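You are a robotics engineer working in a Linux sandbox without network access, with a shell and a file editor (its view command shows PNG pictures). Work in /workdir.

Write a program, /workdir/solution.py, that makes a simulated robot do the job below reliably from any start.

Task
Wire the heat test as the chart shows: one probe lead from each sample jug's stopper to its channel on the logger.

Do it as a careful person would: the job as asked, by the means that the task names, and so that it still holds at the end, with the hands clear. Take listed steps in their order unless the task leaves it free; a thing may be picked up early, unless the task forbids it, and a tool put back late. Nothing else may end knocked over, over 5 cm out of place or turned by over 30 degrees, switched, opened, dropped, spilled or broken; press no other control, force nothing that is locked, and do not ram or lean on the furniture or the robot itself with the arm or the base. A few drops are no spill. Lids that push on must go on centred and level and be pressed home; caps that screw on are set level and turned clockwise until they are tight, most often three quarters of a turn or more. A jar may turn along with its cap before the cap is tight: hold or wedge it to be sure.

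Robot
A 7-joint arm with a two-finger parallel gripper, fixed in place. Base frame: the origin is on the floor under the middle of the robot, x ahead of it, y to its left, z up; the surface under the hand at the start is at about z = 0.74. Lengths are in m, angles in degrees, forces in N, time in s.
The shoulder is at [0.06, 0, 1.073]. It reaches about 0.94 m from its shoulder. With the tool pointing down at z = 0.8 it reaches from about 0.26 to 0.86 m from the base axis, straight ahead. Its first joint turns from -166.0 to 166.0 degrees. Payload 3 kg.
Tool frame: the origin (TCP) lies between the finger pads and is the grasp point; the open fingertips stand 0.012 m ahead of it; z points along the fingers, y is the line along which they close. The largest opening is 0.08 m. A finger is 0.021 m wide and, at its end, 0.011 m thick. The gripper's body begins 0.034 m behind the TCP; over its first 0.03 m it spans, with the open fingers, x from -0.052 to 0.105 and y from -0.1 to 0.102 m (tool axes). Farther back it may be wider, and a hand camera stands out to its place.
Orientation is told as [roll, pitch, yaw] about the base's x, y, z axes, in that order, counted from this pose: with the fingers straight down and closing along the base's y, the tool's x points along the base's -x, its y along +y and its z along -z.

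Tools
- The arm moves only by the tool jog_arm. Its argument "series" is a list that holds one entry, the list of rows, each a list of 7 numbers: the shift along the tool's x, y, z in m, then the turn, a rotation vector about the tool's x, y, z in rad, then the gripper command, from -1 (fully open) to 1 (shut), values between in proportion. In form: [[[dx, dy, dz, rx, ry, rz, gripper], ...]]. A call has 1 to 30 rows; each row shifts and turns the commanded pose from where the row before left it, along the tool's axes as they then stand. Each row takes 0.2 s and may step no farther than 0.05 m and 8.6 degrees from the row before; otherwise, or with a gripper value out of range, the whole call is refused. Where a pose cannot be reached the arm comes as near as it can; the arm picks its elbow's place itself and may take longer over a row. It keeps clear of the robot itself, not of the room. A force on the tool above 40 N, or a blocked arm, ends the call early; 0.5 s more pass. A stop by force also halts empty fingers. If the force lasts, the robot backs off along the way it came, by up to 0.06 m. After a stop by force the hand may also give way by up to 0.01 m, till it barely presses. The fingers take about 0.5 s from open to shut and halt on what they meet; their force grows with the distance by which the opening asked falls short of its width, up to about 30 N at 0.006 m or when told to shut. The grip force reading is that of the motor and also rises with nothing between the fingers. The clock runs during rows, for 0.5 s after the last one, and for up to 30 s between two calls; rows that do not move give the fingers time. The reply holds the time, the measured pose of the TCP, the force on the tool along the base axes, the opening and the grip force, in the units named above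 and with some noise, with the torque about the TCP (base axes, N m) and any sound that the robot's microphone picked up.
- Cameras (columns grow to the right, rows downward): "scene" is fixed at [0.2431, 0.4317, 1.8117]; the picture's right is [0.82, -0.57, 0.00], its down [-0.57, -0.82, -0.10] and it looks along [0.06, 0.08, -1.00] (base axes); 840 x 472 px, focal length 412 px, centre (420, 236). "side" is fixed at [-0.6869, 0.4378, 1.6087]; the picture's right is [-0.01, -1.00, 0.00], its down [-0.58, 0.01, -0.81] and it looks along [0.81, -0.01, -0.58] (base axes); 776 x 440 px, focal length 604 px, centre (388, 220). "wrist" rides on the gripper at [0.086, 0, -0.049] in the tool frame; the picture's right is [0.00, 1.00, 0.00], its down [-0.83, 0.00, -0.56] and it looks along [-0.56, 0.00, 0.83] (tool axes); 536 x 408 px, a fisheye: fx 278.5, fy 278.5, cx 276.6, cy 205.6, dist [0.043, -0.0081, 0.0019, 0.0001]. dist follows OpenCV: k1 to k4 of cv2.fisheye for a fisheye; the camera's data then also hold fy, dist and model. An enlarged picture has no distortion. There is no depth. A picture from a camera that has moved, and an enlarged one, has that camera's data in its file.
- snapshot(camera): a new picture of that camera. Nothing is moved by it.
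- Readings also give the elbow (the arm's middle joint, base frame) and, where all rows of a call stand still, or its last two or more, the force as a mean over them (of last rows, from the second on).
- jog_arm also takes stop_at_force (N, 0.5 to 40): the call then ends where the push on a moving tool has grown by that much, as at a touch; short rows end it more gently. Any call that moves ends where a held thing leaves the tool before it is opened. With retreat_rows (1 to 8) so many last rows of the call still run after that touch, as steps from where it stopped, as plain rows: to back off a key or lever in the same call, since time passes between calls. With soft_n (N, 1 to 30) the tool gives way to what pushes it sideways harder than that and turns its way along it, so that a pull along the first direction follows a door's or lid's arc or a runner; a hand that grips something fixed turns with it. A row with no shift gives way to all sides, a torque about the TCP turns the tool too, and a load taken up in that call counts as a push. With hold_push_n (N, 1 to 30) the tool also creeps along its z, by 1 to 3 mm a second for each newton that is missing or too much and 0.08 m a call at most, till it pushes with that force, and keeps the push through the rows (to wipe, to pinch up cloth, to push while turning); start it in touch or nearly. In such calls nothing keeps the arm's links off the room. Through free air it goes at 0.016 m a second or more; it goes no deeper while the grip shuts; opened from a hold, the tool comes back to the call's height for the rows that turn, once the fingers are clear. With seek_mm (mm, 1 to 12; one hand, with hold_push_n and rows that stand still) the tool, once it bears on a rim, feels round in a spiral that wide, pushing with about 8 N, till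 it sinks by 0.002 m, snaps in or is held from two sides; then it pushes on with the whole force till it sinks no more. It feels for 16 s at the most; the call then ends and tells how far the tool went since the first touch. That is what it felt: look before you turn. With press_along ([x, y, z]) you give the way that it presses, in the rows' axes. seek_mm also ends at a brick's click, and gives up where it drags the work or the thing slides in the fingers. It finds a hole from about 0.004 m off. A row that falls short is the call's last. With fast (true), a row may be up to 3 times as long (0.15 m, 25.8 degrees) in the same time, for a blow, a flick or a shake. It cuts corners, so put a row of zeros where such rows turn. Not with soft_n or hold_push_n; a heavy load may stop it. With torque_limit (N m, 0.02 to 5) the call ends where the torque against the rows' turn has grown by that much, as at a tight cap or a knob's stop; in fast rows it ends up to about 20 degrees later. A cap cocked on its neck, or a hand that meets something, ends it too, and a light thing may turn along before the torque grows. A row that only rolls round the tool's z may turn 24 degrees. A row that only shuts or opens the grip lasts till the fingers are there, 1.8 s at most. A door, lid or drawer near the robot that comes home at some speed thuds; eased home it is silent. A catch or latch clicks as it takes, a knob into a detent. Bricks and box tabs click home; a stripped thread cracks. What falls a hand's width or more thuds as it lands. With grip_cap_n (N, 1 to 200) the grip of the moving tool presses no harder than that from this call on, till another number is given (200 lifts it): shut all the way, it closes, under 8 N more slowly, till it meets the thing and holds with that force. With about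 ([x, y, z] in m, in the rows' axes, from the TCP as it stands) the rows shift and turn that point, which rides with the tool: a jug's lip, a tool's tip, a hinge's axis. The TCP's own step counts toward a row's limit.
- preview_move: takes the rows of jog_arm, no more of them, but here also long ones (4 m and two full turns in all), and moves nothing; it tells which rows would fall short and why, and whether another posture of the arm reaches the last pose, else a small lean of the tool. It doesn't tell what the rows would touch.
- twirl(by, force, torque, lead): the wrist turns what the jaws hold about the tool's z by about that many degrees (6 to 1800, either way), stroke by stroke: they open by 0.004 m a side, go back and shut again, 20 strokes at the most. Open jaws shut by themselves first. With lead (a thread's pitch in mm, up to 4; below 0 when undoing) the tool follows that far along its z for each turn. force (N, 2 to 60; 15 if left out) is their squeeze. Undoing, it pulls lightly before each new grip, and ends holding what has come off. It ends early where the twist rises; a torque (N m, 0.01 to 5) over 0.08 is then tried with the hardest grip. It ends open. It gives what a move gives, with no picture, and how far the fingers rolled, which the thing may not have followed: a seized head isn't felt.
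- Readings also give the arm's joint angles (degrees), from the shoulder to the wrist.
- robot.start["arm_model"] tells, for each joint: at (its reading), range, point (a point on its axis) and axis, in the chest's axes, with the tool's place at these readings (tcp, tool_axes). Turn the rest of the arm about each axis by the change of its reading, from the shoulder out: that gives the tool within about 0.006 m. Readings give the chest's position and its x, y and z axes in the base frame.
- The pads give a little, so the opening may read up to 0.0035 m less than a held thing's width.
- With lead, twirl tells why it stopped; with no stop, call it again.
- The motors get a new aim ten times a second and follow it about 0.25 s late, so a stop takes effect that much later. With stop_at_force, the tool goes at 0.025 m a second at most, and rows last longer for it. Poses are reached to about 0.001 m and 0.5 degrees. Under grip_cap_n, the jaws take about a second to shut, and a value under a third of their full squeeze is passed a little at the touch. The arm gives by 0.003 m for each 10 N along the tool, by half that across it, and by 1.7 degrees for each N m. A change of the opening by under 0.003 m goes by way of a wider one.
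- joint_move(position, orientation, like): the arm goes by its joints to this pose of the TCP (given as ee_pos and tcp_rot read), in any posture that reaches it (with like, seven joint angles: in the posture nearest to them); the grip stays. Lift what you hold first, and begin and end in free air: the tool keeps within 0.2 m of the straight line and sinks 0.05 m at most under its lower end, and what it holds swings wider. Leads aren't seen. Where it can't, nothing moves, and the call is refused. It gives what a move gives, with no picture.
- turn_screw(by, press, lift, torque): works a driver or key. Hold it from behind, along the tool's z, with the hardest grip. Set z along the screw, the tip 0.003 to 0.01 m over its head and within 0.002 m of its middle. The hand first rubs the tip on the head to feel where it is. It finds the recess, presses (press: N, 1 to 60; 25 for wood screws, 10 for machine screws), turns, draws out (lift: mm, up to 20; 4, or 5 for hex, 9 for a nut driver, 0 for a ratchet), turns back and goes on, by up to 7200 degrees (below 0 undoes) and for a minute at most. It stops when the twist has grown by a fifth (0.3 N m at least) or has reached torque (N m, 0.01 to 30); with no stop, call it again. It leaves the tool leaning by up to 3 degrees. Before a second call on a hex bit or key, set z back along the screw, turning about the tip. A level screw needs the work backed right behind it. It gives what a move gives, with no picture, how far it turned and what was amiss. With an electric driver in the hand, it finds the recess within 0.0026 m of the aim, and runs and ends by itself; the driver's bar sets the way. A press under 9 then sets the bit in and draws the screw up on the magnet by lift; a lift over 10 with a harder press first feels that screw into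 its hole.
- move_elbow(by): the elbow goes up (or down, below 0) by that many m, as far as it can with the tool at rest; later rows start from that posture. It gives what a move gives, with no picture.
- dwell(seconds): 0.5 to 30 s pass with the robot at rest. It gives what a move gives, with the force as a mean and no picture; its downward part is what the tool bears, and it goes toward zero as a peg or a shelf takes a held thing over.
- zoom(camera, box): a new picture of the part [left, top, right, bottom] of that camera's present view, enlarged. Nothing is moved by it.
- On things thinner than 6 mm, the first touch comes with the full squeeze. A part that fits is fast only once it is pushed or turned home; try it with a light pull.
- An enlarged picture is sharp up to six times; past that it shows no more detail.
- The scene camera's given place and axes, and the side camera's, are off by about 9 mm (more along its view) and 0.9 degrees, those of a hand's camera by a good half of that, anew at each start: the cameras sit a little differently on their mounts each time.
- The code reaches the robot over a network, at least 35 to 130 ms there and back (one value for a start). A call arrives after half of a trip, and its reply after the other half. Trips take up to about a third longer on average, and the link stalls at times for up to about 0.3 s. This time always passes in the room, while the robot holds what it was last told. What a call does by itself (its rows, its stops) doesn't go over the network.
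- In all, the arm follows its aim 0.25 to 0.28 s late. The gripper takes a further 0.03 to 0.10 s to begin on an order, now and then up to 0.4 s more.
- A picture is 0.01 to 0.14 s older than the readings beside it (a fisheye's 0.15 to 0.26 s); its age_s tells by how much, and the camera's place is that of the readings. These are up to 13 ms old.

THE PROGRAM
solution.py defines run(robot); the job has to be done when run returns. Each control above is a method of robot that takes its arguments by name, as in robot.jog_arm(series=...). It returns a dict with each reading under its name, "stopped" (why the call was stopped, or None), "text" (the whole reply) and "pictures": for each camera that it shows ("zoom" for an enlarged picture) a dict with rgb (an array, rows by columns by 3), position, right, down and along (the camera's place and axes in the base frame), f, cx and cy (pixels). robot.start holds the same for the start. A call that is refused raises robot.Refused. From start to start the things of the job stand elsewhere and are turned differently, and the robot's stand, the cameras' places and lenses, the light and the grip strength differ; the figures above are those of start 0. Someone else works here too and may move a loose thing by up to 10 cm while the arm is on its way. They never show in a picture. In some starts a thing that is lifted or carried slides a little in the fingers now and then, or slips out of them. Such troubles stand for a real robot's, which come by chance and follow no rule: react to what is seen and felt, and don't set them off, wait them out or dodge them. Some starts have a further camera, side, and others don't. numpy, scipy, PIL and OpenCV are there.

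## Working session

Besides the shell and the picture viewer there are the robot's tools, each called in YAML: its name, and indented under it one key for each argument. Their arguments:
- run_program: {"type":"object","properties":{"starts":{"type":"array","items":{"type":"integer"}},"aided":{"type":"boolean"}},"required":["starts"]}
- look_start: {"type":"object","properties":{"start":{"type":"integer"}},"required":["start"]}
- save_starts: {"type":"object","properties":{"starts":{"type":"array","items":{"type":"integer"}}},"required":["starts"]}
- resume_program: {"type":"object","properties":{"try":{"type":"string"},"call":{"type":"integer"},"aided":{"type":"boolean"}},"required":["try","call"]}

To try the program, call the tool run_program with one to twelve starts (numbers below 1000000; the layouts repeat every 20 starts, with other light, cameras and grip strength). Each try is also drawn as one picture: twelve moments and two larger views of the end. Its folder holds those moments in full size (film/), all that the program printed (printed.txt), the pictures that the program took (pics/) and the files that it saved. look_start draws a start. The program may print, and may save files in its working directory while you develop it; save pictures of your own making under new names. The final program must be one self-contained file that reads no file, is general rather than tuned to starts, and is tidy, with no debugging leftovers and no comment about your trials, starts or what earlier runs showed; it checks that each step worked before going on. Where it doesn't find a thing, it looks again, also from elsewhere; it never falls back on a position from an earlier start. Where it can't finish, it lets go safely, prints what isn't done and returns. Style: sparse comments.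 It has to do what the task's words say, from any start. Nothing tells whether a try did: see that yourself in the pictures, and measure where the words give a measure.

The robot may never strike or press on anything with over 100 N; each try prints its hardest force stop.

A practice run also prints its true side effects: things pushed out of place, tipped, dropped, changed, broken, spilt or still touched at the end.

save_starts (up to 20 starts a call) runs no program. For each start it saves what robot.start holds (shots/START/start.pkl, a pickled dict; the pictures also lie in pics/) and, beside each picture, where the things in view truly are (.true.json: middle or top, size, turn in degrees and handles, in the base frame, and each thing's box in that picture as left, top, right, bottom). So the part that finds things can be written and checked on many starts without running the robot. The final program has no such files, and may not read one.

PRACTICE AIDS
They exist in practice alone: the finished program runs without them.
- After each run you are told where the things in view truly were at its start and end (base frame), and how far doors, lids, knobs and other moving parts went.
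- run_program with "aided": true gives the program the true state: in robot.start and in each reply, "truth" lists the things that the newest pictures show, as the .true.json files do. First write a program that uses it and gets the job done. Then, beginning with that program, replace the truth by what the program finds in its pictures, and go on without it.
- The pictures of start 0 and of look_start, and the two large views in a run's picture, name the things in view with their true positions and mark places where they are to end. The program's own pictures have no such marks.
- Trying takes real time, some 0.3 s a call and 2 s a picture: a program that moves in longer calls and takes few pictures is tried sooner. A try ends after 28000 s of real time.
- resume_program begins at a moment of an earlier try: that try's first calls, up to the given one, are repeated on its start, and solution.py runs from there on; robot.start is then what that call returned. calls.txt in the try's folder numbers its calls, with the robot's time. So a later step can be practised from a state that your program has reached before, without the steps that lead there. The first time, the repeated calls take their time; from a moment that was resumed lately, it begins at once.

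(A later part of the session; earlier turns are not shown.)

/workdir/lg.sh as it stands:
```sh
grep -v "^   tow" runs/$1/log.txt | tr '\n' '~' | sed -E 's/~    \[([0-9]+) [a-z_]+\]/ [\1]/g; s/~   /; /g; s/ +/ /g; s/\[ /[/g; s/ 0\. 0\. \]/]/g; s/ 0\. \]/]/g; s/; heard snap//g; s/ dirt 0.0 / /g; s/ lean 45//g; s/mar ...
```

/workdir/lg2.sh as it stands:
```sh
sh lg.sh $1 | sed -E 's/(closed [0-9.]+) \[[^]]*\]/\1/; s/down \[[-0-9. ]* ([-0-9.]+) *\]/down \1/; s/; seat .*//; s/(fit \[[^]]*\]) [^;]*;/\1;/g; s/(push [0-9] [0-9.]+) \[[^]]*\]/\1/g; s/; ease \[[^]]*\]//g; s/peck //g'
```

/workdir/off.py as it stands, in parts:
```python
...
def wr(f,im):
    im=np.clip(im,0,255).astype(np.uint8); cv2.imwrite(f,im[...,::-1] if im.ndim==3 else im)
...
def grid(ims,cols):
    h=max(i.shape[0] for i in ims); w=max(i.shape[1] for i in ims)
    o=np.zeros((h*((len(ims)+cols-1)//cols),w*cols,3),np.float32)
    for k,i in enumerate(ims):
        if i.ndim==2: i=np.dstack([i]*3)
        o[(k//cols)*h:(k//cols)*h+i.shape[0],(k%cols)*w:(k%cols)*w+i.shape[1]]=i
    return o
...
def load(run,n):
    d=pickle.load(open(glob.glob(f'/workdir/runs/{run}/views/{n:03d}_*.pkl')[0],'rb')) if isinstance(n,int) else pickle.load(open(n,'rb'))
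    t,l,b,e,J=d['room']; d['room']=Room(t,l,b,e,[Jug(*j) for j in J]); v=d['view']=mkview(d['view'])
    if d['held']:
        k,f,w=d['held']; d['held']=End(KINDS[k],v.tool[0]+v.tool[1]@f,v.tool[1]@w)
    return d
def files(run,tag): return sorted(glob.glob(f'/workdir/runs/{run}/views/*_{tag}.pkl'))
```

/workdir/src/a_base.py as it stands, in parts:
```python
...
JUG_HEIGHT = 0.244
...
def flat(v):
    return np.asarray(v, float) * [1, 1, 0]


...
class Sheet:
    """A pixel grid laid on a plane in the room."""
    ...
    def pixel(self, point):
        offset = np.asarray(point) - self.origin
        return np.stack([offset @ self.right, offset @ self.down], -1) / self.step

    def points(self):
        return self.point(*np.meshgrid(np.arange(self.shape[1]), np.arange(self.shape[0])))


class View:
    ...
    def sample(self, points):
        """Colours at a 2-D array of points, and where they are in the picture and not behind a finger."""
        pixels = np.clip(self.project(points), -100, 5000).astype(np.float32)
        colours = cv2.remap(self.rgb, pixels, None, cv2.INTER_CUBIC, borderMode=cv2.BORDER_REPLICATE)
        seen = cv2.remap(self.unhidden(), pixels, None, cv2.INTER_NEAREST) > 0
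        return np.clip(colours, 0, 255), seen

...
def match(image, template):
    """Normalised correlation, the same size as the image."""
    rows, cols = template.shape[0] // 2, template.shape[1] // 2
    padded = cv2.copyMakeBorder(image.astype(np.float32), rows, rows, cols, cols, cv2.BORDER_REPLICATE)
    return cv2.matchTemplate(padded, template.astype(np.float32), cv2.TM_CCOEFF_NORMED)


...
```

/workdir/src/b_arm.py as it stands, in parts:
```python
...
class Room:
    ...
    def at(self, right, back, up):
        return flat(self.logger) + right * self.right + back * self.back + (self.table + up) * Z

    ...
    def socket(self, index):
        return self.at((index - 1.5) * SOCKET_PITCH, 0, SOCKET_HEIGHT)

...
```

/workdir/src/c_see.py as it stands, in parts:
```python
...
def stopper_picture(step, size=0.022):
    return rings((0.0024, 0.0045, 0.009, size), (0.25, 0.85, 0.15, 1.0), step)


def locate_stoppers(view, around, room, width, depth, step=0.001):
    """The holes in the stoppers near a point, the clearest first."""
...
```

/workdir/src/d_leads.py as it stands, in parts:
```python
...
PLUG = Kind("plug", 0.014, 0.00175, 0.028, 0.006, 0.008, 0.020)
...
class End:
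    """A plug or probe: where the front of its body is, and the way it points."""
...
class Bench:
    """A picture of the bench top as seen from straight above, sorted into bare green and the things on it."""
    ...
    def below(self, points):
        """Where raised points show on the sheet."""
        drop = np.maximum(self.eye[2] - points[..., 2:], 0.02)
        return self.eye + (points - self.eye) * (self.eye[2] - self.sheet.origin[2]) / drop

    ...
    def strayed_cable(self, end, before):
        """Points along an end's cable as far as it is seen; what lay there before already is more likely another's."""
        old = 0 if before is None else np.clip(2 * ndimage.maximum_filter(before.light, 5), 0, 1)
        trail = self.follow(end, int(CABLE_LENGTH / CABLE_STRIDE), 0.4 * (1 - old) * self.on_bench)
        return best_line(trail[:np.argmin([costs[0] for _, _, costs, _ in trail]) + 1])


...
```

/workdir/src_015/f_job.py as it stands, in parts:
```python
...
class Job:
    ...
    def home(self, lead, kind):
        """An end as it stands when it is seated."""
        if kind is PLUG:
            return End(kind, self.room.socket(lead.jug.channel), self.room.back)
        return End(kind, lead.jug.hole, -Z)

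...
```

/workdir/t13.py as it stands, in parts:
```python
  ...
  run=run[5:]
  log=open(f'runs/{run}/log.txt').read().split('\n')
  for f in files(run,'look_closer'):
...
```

run_program:
  starts: [2,4,6,8,10,12,14,16]

```text
start 2: the program ran to its end; ended at 1068 s after 712 calls; force stops 0; side effects: none; picture: runs/024_start2/film.png
truly, at the start (base frame, m): probe lead middle [-0.016, 0.513, 0.732]; temperature probe middle [0.144, 0.387, 0.746], turned -118.0 degrees; jack plug middle [0.153, 0.442, 0.746], turned -118.0 degrees; probe lead middle [0.1, 0.585, 0.742]; temperature probe middle [0.242, 0.437, 0.746], turned -130.0 degrees; jack plug middle [0.261, 0.489, 0.746], turned 82.0 degrees; probe lead middle [0.444, 0.093, 0.743]; temperature probe middle [0.299, 0.238, 0.746], turned -145.0 degrees; jack plug middle [0.352, 0.254, 0.746], turned 33.0 degrees; probe lead middle [0.446, 0.184, 0.743]; temperature probe middle [0.373, 0.37, 0.746], turned 24.0 degrees; jack plug middle [0.426, 0.373, 0.746], turned 18.0 degrees; sample jug middle [0.559, 0.429, 0.862], turned -133.0 degrees; sample jug middle [0.684, 0.319, 0.862], turned -134.0 degrees
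truly, at the end (base frame, m): probe lead middle [0.195, 0.653, 0.856]; temperature probe middle [0.187, 0.767, 0.982], turned -90.0 degrees; jack plug middle [0.367, 0.509, 0.776], turned -45.0 degrees; probe lead middle [0.442, 0.419, 0.84]; temperature probe middle [0.546, 0.415, 0.982], turned -126.0 degrees; jack plug middle [0.339, 0.537, 0.776], turned 138.0 degrees; probe lead middle [0.537, 0.337, 0.859]; temperature probe middle [0.671, 0.306, 0.982], turned 54.0 degrees; jack plug middle [0.395, 0.48, 0.776], turned -45.0 degrees; probe lead middle [0.435, 0.52, 0.912]; temperature probe middle [0.293, 0.661, 0.982], turned 35.0 degrees; jack plug middle [0.423, 0.452, 0.776], turned 132.0 degrees; sample jug middle [0.559, 0.429, 0.862], turned -133.0 degrees; sample jug middle [0.307, 0.674, 0.862], turned -135.0 degrees
Not yet: the lead has slipped out of the fingers.
Not yet: the lead has slipped out of the fingers.
All leads are wired as the chart shows.

start 4: the program ran to its end; ended at 1270 s after 822 calls; force stops 1, the hardest at 40 N; side effects: none; picture: runs/024_start4/film.png
truly, at the start (base frame, m): probe lead middle [0.004, 0.618, 0.742]; temperature probe middle [0.138, 0.464, 0.746], turned -133.0 degrees; jack plug middle [0.16, 0.515, 0.746], turned 79.0 degrees; probe lead middle [0.136, 0.612, 0.742]; temperature probe middle [0.256, 0.452, 0.746], turned -144.0 degrees; jack plug middle [0.287, 0.497, 0.746], turned 116.0 degrees; probe lead middle [0.383, 0.126, 0.739]; temperature probe middle [0.257, 0.287, 0.746], turned 30.0 degrees; jack plug middle [0.311, 0.298, 0.746], turned 30.0 degrees; probe lead middle [0.533, 0.24, 0.742]; temperature probe middle [0.392, 0.368, 0.746], turned -127.0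 degrees; jack plug middle [0.433, 0.404, 0.746], turned -141.0 degrees; sample jug middle [0.712, 0.271, 0.862], turned -137.0 degrees; sample jug middle [0.595, 0.399, 0.862], turned -129.0 degrees
truly, at the end (base frame, m): probe lead middle [0.261, 0.617, 0.836]; temperature probe middle [0.187, 0.709, 0.982], turned -142.0 degrees; jack plug middle [0.402, 0.473, 0.776], turned 138.0 degrees; probe lead middle [0.475, 0.37, 0.833]; temperature probe middle [0.583, 0.385, 0.982], turned -95.0 degrees; jack plug middle [0.374, 0.501, 0.776], turned 138.0 degrees; probe lead middle [0.578, 0.311, 0.844]; temperature probe middle [0.698, 0.258, 0.982], turned 55.0 degrees; jack plug middle [0.431, 0.445, 0.776], turned -42.0 degrees; probe lead middle [0.323, 0.511, 0.847]; temperature probe middle [0.328, 0.621, 0.982], turned 24.0 degrees; jack plug middle [0.459, 0.416, 0.776], turned 134.0 degrees; sample jug middle [0.341, 0.634, 0.862], turned -134.0 degrees; sample jug middle [0.595, 0.399, 0.862], turned -129.0 degrees
Not yet: the lead has slipped out of the fingers.
Not yet: the lead has slipped out of the fingers.
All leads are wired as the chart shows.

start 6: the program ran to its end; ended at 1110 s after 709 calls; force stops 0; side effects: none; picture: runs/024_start6/film.png
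truly, at the start (base frame, m): probe lead middle [0.069, 0.414, 0.716]; temperature probe middle [0.232, 0.3, 0.746], turned -113.0 degrees; jack plug middle [0.236, 0.355, 0.746], turned -112.0 degrees; probe lead middle [0.145, 0.582, 0.742]; temperature probe middle [0.267, 0.418, 0.746], turned -138.0 degrees; jack plug middle [0.292, 0.467, 0.746], turned 75.0 degrees; probe lead middle [0.581, 0.044, 0.742]; temperature probe middle [0.444, 0.14, 0.746], turned -103.0 degrees; jack plug middle [0.466, 0.191, 0.746], turned -117.0 degrees; probe lead middle [0.552, 0.207, 0.742]; temperature probe middle [0.373, 0.307, 0.746], turned -128.0 degrees; jack plug middle [0.418, 0.338, 0.746], turned -134.0 degrees; sample jug middle [0.393, 0.605, 0.862], turned -138.0 degrees; sample jug middle [0.632, 0.349, 0.862], turned -135.0 degrees; sample jug middle [0.282, 0.726, 0.862], turned -137.0 degrees; sample jug middle [0.746, 0.236, 0.862], turned -136.0 degrees
truly, at the end (base frame, m): probe lead middle [0.275, 0.591, 0.855]; temperature probe middle [0.268, 0.714, 0.982], turned -91.0 degrees; jack plug middle [0.438, 0.438, 0.776], turned -45.0 degrees; probe lead middle [0.503, 0.337, 0.838]; temperature probe middle [0.619, 0.336, 0.982], turned -125.0 degrees; jack plug middle [0.409, 0.466, 0.776], turned 138.0 degrees; probe lead middle [0.379, 0.485, 0.863]; temperature probe middle [0.379, 0.593, 0.982], turned 32.0 degrees; jack plug middle [0.494, 0.381, 0.776], turned 95.0 degrees; probe lead middle [0.601, 0.239, 0.844]; temperature probe middle [0.732, 0.223, 0.982], turned 34.0 degrees; jack plug middle [0.466, 0.409, 0.776], turned 134.0 degrees; sample jug middle [0.632, 0.349, 0.862], turned -135.0 degrees; sample jug middle [0.393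, 0.605, 0.862], turned -138.0 degrees
Not yet: the lead has slipped out of the fingers.
Not yet: the end has slipped out of the fingers.
All leads are wired as the chart shows.

start 8: the program ran to its end; ended at 2327 s after 1488 calls; force stops 0; side effects: none; picture: runs/024_start8/film.png
truly, at the start (base frame, m): probe lead middle [0.03, 0.613, 0.742]; temperature probe middle [0.176, 0.471, 0.746], turned -128.0 degrees; jack plug middle [0.194, 0.523, 0.746], turned 84.0 degrees; probe lead middle [0.167, 0.611, 0.742]; temperature probe middle [0.28, 0.441, 0.746], turned -141.0 degrees; jack plug middle [0.308, 0.488, 0.746], turned 72.0 degrees; probe lead middle [0.509, 0.238, 0.743]; temperature probe middle [0.322, 0.323, 0.746], turned 60.0 degrees; jack plug middle [0.366, 0.358, 0.746], turned 60.0 degrees; probe lead middle [0.549, 0.318, 0.743]; temperature probe middle [0.399, 0.456, 0.746], turned 38.0 degrees; jack plug middle [0.449, 0.478, 0.746], turned -142.0 degrees; sample jug middle [0.597, 0.455, 0.862], turned -135.0 degrees; sample jug middle [0.703, 0.349, 0.862], turned -135.0 degrees
truly, at the end (base frame, m): probe lead middle [0.282, 0.703, 0.858]; temperature probe middle [0.223, 0.813, 0.982], turned -137.0 degrees; jack plug middle [0.402, 0.544, 0.776], turned -46.0 degrees; probe lead middle [0.493, 0.576, 0.886]; temperature probe middle [0.583, 0.442, 0.982], turned -126.0 degrees; jack plug middle [0.374, 0.572, 0.776], turned 130.0 degrees; probe lead middle [0.549, 0.367, 0.834]; temperature probe middle [0.689, 0.336, 0.982], turned -166.0 degrees; jack plug middle [0.43, 0.515, 0.776], turned 133.0 degrees; probe lead middle [0.329, 0.57, 0.836]; temperature probe middle [0.329, 0.697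, 0.982], turned 6.0 degrees; jack plug middle [0.458, 0.487, 0.776], turned -44.0 degrees; sample jug middle [0.597, 0.456, 0.862], turned -135.0 degrees; sample jug middle [0.342, 0.71, 0.862], turned -135.0 degrees
Not yet: the stopper's hole can't be seen.
Not yet: the fingers missed the lead.
Not yet: the fingers missed the lead.
Not yet: the fingers missed the lead.
Not yet: the fingers missed the lead.
Not yet: the fingers missed the lead.
Not yet: the lead is caught.
Not yet: the fingers missed the lead.
Not yet: the lead has slipped out of the fingers.
All leads are wired as the chart shows.

start 10: the program ran to its end; ended at 1253 s after 832 calls; force stops 0; side effects: none; picture: runs/024_start10/film.png
truly, at the start (base frame, m): probe lead middle [0.109, 0.597, 0.743]; temperature probe middle [0.229, 0.436, 0.746], turned 45.0 degrees; jack plug middle [0.26, 0.48, 0.746], turned 45.0 degrees; probe lead middle [0.117, 0.643, 0.743]; temperature probe middle [0.28, 0.522, 0.746], turned 57.0 degrees; jack plug middle [0.292, 0.574, 0.746], turned 88.0 degrees; probe lead middle [0.527, 0.138, 0.742]; temperature probe middle [0.367, 0.264, 0.746], turned -138.0 degrees; jack plug middle [0.416, 0.288, 0.746], turned -143.0 degrees; probe lead middle [0.525, 0.339, 0.742]; temperature probe middle [0.346, 0.437, 0.746], turned -128.0 degrees; jack plug middle [0.391, 0.469, 0.746], turned -133.0 degrees
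truly, at the end (base frame, m): probe lead middle [0.226, 0.684, 0.844]; temperature probe middle [0.214, 0.811, 0.982], turned -89.0 degrees; jack plug middle [0.402, 0.544, 0.776], turned -47.0 degrees; probe lead middle [0.476, 0.444, 0.837]; temperature probe middle [0.583, 0.442, 0.982], turned -144.0 degrees; jack plug middle [0.374, 0.572, 0.776], turned 151.0 degrees; probe lead middle [0.576, 0.404, 0.86]; temperature probe middle [0.689, 0.336, 0.982], turned 37.0 degrees; jack plug middle [0.43, 0.516, 0.776], turned 136.0 degrees; probe lead middle [0.376, 0.561, 0.862]; temperature probe middle [0.329, 0.697, 0.982], turned 178.0 degrees; jack plug middle [0.459, 0.487, 0.776], turned -45.0 degrees; sample jug middle [0.597, 0.455, 0.862], turned -135.0 degrees; sample jug middle [0.342, 0.71, 0.862], turned -135.0 degrees
Not yet: the hand met something on its way down.
Not yet: the hand met something on its way down.
Not yet: the fingers missed the lead.
Not yet: the lead has slipped out of the fingers.
Not yet: the lead has slipped out of the fingers.
All leads are wired as the chart shows.

start 12: the program ran to its end; ended at 1527 s after 1013 calls; force stops 0; side effects: none; picture: runs/024_start12/film.png
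truly, at the start (base frame, m): probe lead middle [0.012, 0.547, 0.742]; temperature probe middle [0.176, 0.425, 0.746], turned -121.0 degrees; jack plug middle [0.187, 0.479, 0.746], turned 93.0 degrees; probe lead middle [0.164, 0.602, 0.742]; temperature probe middle [0.281, 0.457, 0.746], turned -160.0 degrees; jack plug middle [0.321, 0.494, 0.746], turned 128.0 degrees; probe lead middle [0.374, 0.109, 0.715]; temperature probe middle [0.271, 0.278, 0.746], turned 20.0 degrees; jack plug middle [0.327, 0.278, 0.746], turned 19.0 degrees; probe lead middle [0.555, 0.21, 0.742]; temperature probe middle [0.405, 0.32, 0.746], turned -117.0 degrees; jack plug middle [0.439, 0.363, 0.746], turned -132.0 degrees; sample jug middle [0.597, 0.385, 0.862], turned -135.0 degrees; sample jug middle [0.713, 0.273, 0.862], turned -136.0 degrees
truly, at the end (base frame, m): probe lead middle [0.27, 0.616, 0.839]; temperature probe middle [0.21, 0.727, 0.982], turned -145.0 degrees; jack plug middle [0.402, 0.473, 0.776], turned 141.0 degrees; probe lead middle [0.475, 0.366, 0.837]; temperature probe middle [0.583, 0.371, 0.982], turned -127.0 degrees; jack plug middle [0.374, 0.501, 0.776], turned 138.0 degrees; probe lead middle [0.575, 0.301, 0.851]; temperature probe middle [0.699, 0.26, 0.982], turned 63.0 degrees; jack plug middle [0.431, 0.445, 0.776], turned -45.0 degrees; probe lead middle [0.316, 0.512, 0.847]; temperature probe middle [0.329, 0.626, 0.982], turned 13.0 degrees; jack plug middle [0.459, 0.416, 0.776], turned 52.0 degrees; sample jug middle [0.597, 0.385, 0.862], turned -135.0 degrees; sample jug middle [0.342, 0.639, 0.862], turned -135.0 degrees
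Not yet: the lead has slipped out of the fingers.
Not yet: the fingers missed the lead.
Not yet: the fingers missed the lead.
Not yet: the lead has slipped out of the fingers.
All leads are wired as the chart shows.

start 14: the program ran to its end; ended at 1716 s after 1112 calls; force stops 0; side effects: none; picture: runs/024_start14/film.png
truly, at the start (base frame, m): probe lead middle [0.065, 0.631, 0.742]; temperature probe middle [0.16, 0.45, 0.746], turned -146.0 degrees; jack plug middle [0.193, 0.495, 0.746], turned 66.0 degrees; probe lead middle [0.153, 0.665, 0.742]; temperature probe middle [0.259, 0.499, 0.746], turned -155.0 degrees; jack plug middle [0.297, 0.539, 0.746], turned 155.0 degrees; probe lead middle [0.561, 0.229, 0.742]; temperature probe middle [0.366, 0.291, 0.746], turned -117.0 degrees; jack plug middle [0.404, 0.331, 0.746], turned 162.0 degrees; probe lead middle [0.538, 0.316, 0.743]; temperature probe middle [0.384, 0.43, 0.746], turned -126.0 degrees; jack plug middle [0.426, 0.465, 0.746], turned -140.0 degrees
truly, at the end (base frame, m): probe lead middle [0.238, 0.73, 0.841]; temperature probe middle [0.189, 0.848, 0.982], turned -128.0 degrees; jack plug middle [0.367, 0.579, 0.776], turned -92.0 degrees; probe lead middle [0.42, 0.474, 0.844]; temperature probe middle [0.548, 0.477, 0.982], turned -120.0 degrees; jack plug middle [0.339, 0.607, 0.776], turned 158.0 degrees; probe lead middle [0.51, 0.376, 0.83]; temperature probe middle [0.65, 0.35, 0.982], turned 57.0 degrees; jack plug middle [0.395, 0.551, 0.776], turned -44.0 degrees; probe lead middle [0.301, 0.599, 0.839]; temperature probe middle [0.291, 0.73, 0.982], turned 53.0 degrees; jack plug middle [0.423, 0.523, 0.776], turned 133.0 degrees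; sample jug middle [0.304, 0.743, 0.862], turned -135.0 degrees; sample jug middle [0.561, 0.491, 0.862], turned -135.0 degrees
Not yet: the lead has slipped out of the fingers.
Not yet: the fingers missed the lead.
Not yet: the fingers missed the lead.
Not yet: the fingers missed the lead.
Not yet: the end has slipped out of the fingers.
Not yet: the fingers missed the lead.
All leads are wired as the chart shows.

start 16: the program ran to its end; ended at 1598 s after 1088 calls; force stops 0; side effects: none; picture: runs/024_start16/film.png
truly, at the start (base frame, m): probe lead middle [0.062, 0.588, 0.742]; temperature probe middle [0.182, 0.423, 0.746], turned -122.0 degrees; jack plug middle [0.209, 0.472, 0.746], turned 60.0 degrees; probe lead middle [0.122, 0.453, 0.742]; temperature probe middle [0.296, 0.345, 0.746], turned -121.0 degrees; jack plug middle [0.302, 0.399, 0.746], turned -160.0 degrees; probe lead middle [0.613, 0.132, 0.742]; temperature probe middle [0.413, 0.174, 0.746], turned -112.0 degrees; jack plug middle [0.447, 0.218, 0.746], turned -112.0 degrees; probe lead middle [0.567, 0.22, 0.743]; temperature probe middle [0.409, 0.334, 0.746], turned -129.0 degrees; jack plug middle [0.453, 0.367, 0.746], turned -140.0 degrees; sample jug middle [0.354, 0.639, 0.862], turned -137.0 degrees; sample jug middle [0.236, 0.749, 0.862], turned -137.0 degrees
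truly, at the end (base frame, m): probe lead middle [0.482, 0.42, 0.861]; temperature probe middle [0.583, 0.371, 0.982], turned 35.0 degrees; jack plug middle [0.374, 0.501, 0.776], turned -46.0 degrees; probe lead middle [0.226, 0.605, 0.851]; temperature probe middle [0.223, 0.736, 0.982], turned -132.0 degrees; jack plug middle [0.402, 0.473, 0.776], turned 140.0 degrees; probe lead middle [0.579, 0.29, 0.878]; temperature probe middle [0.698, 0.263, 0.982], turned -33.0 degrees; jack plug middle [0.431, 0.445, 0.776], turned -44.0 degrees; probe lead middle [0.345, 0.495, 0.839]; temperature probe middle [0.341, 0.626, 0.982], turned 72.0 degrees; jack plug middle [0.459, 0.416, 0.776], turned -41.0 degrees; sample jug middle [0.354, 0.639, 0.862], turned -137.0 degrees; sample jug middle [0.597, 0.385, 0.862], turned -135.0 degrees
Not yet: the lead has slipped out of the fingers.
Not yet: the stopper's hole can't be seen.
Not yet: the stopper's hole can't be seen.
Not yet: the fingers missed the lead.
Not yet: the stopper's hole can't be seen.
Not yet: the lead has slipped out of the fingers.
Not yet: the fingers missed the lead.
All leads are wired as the chart shows.
```

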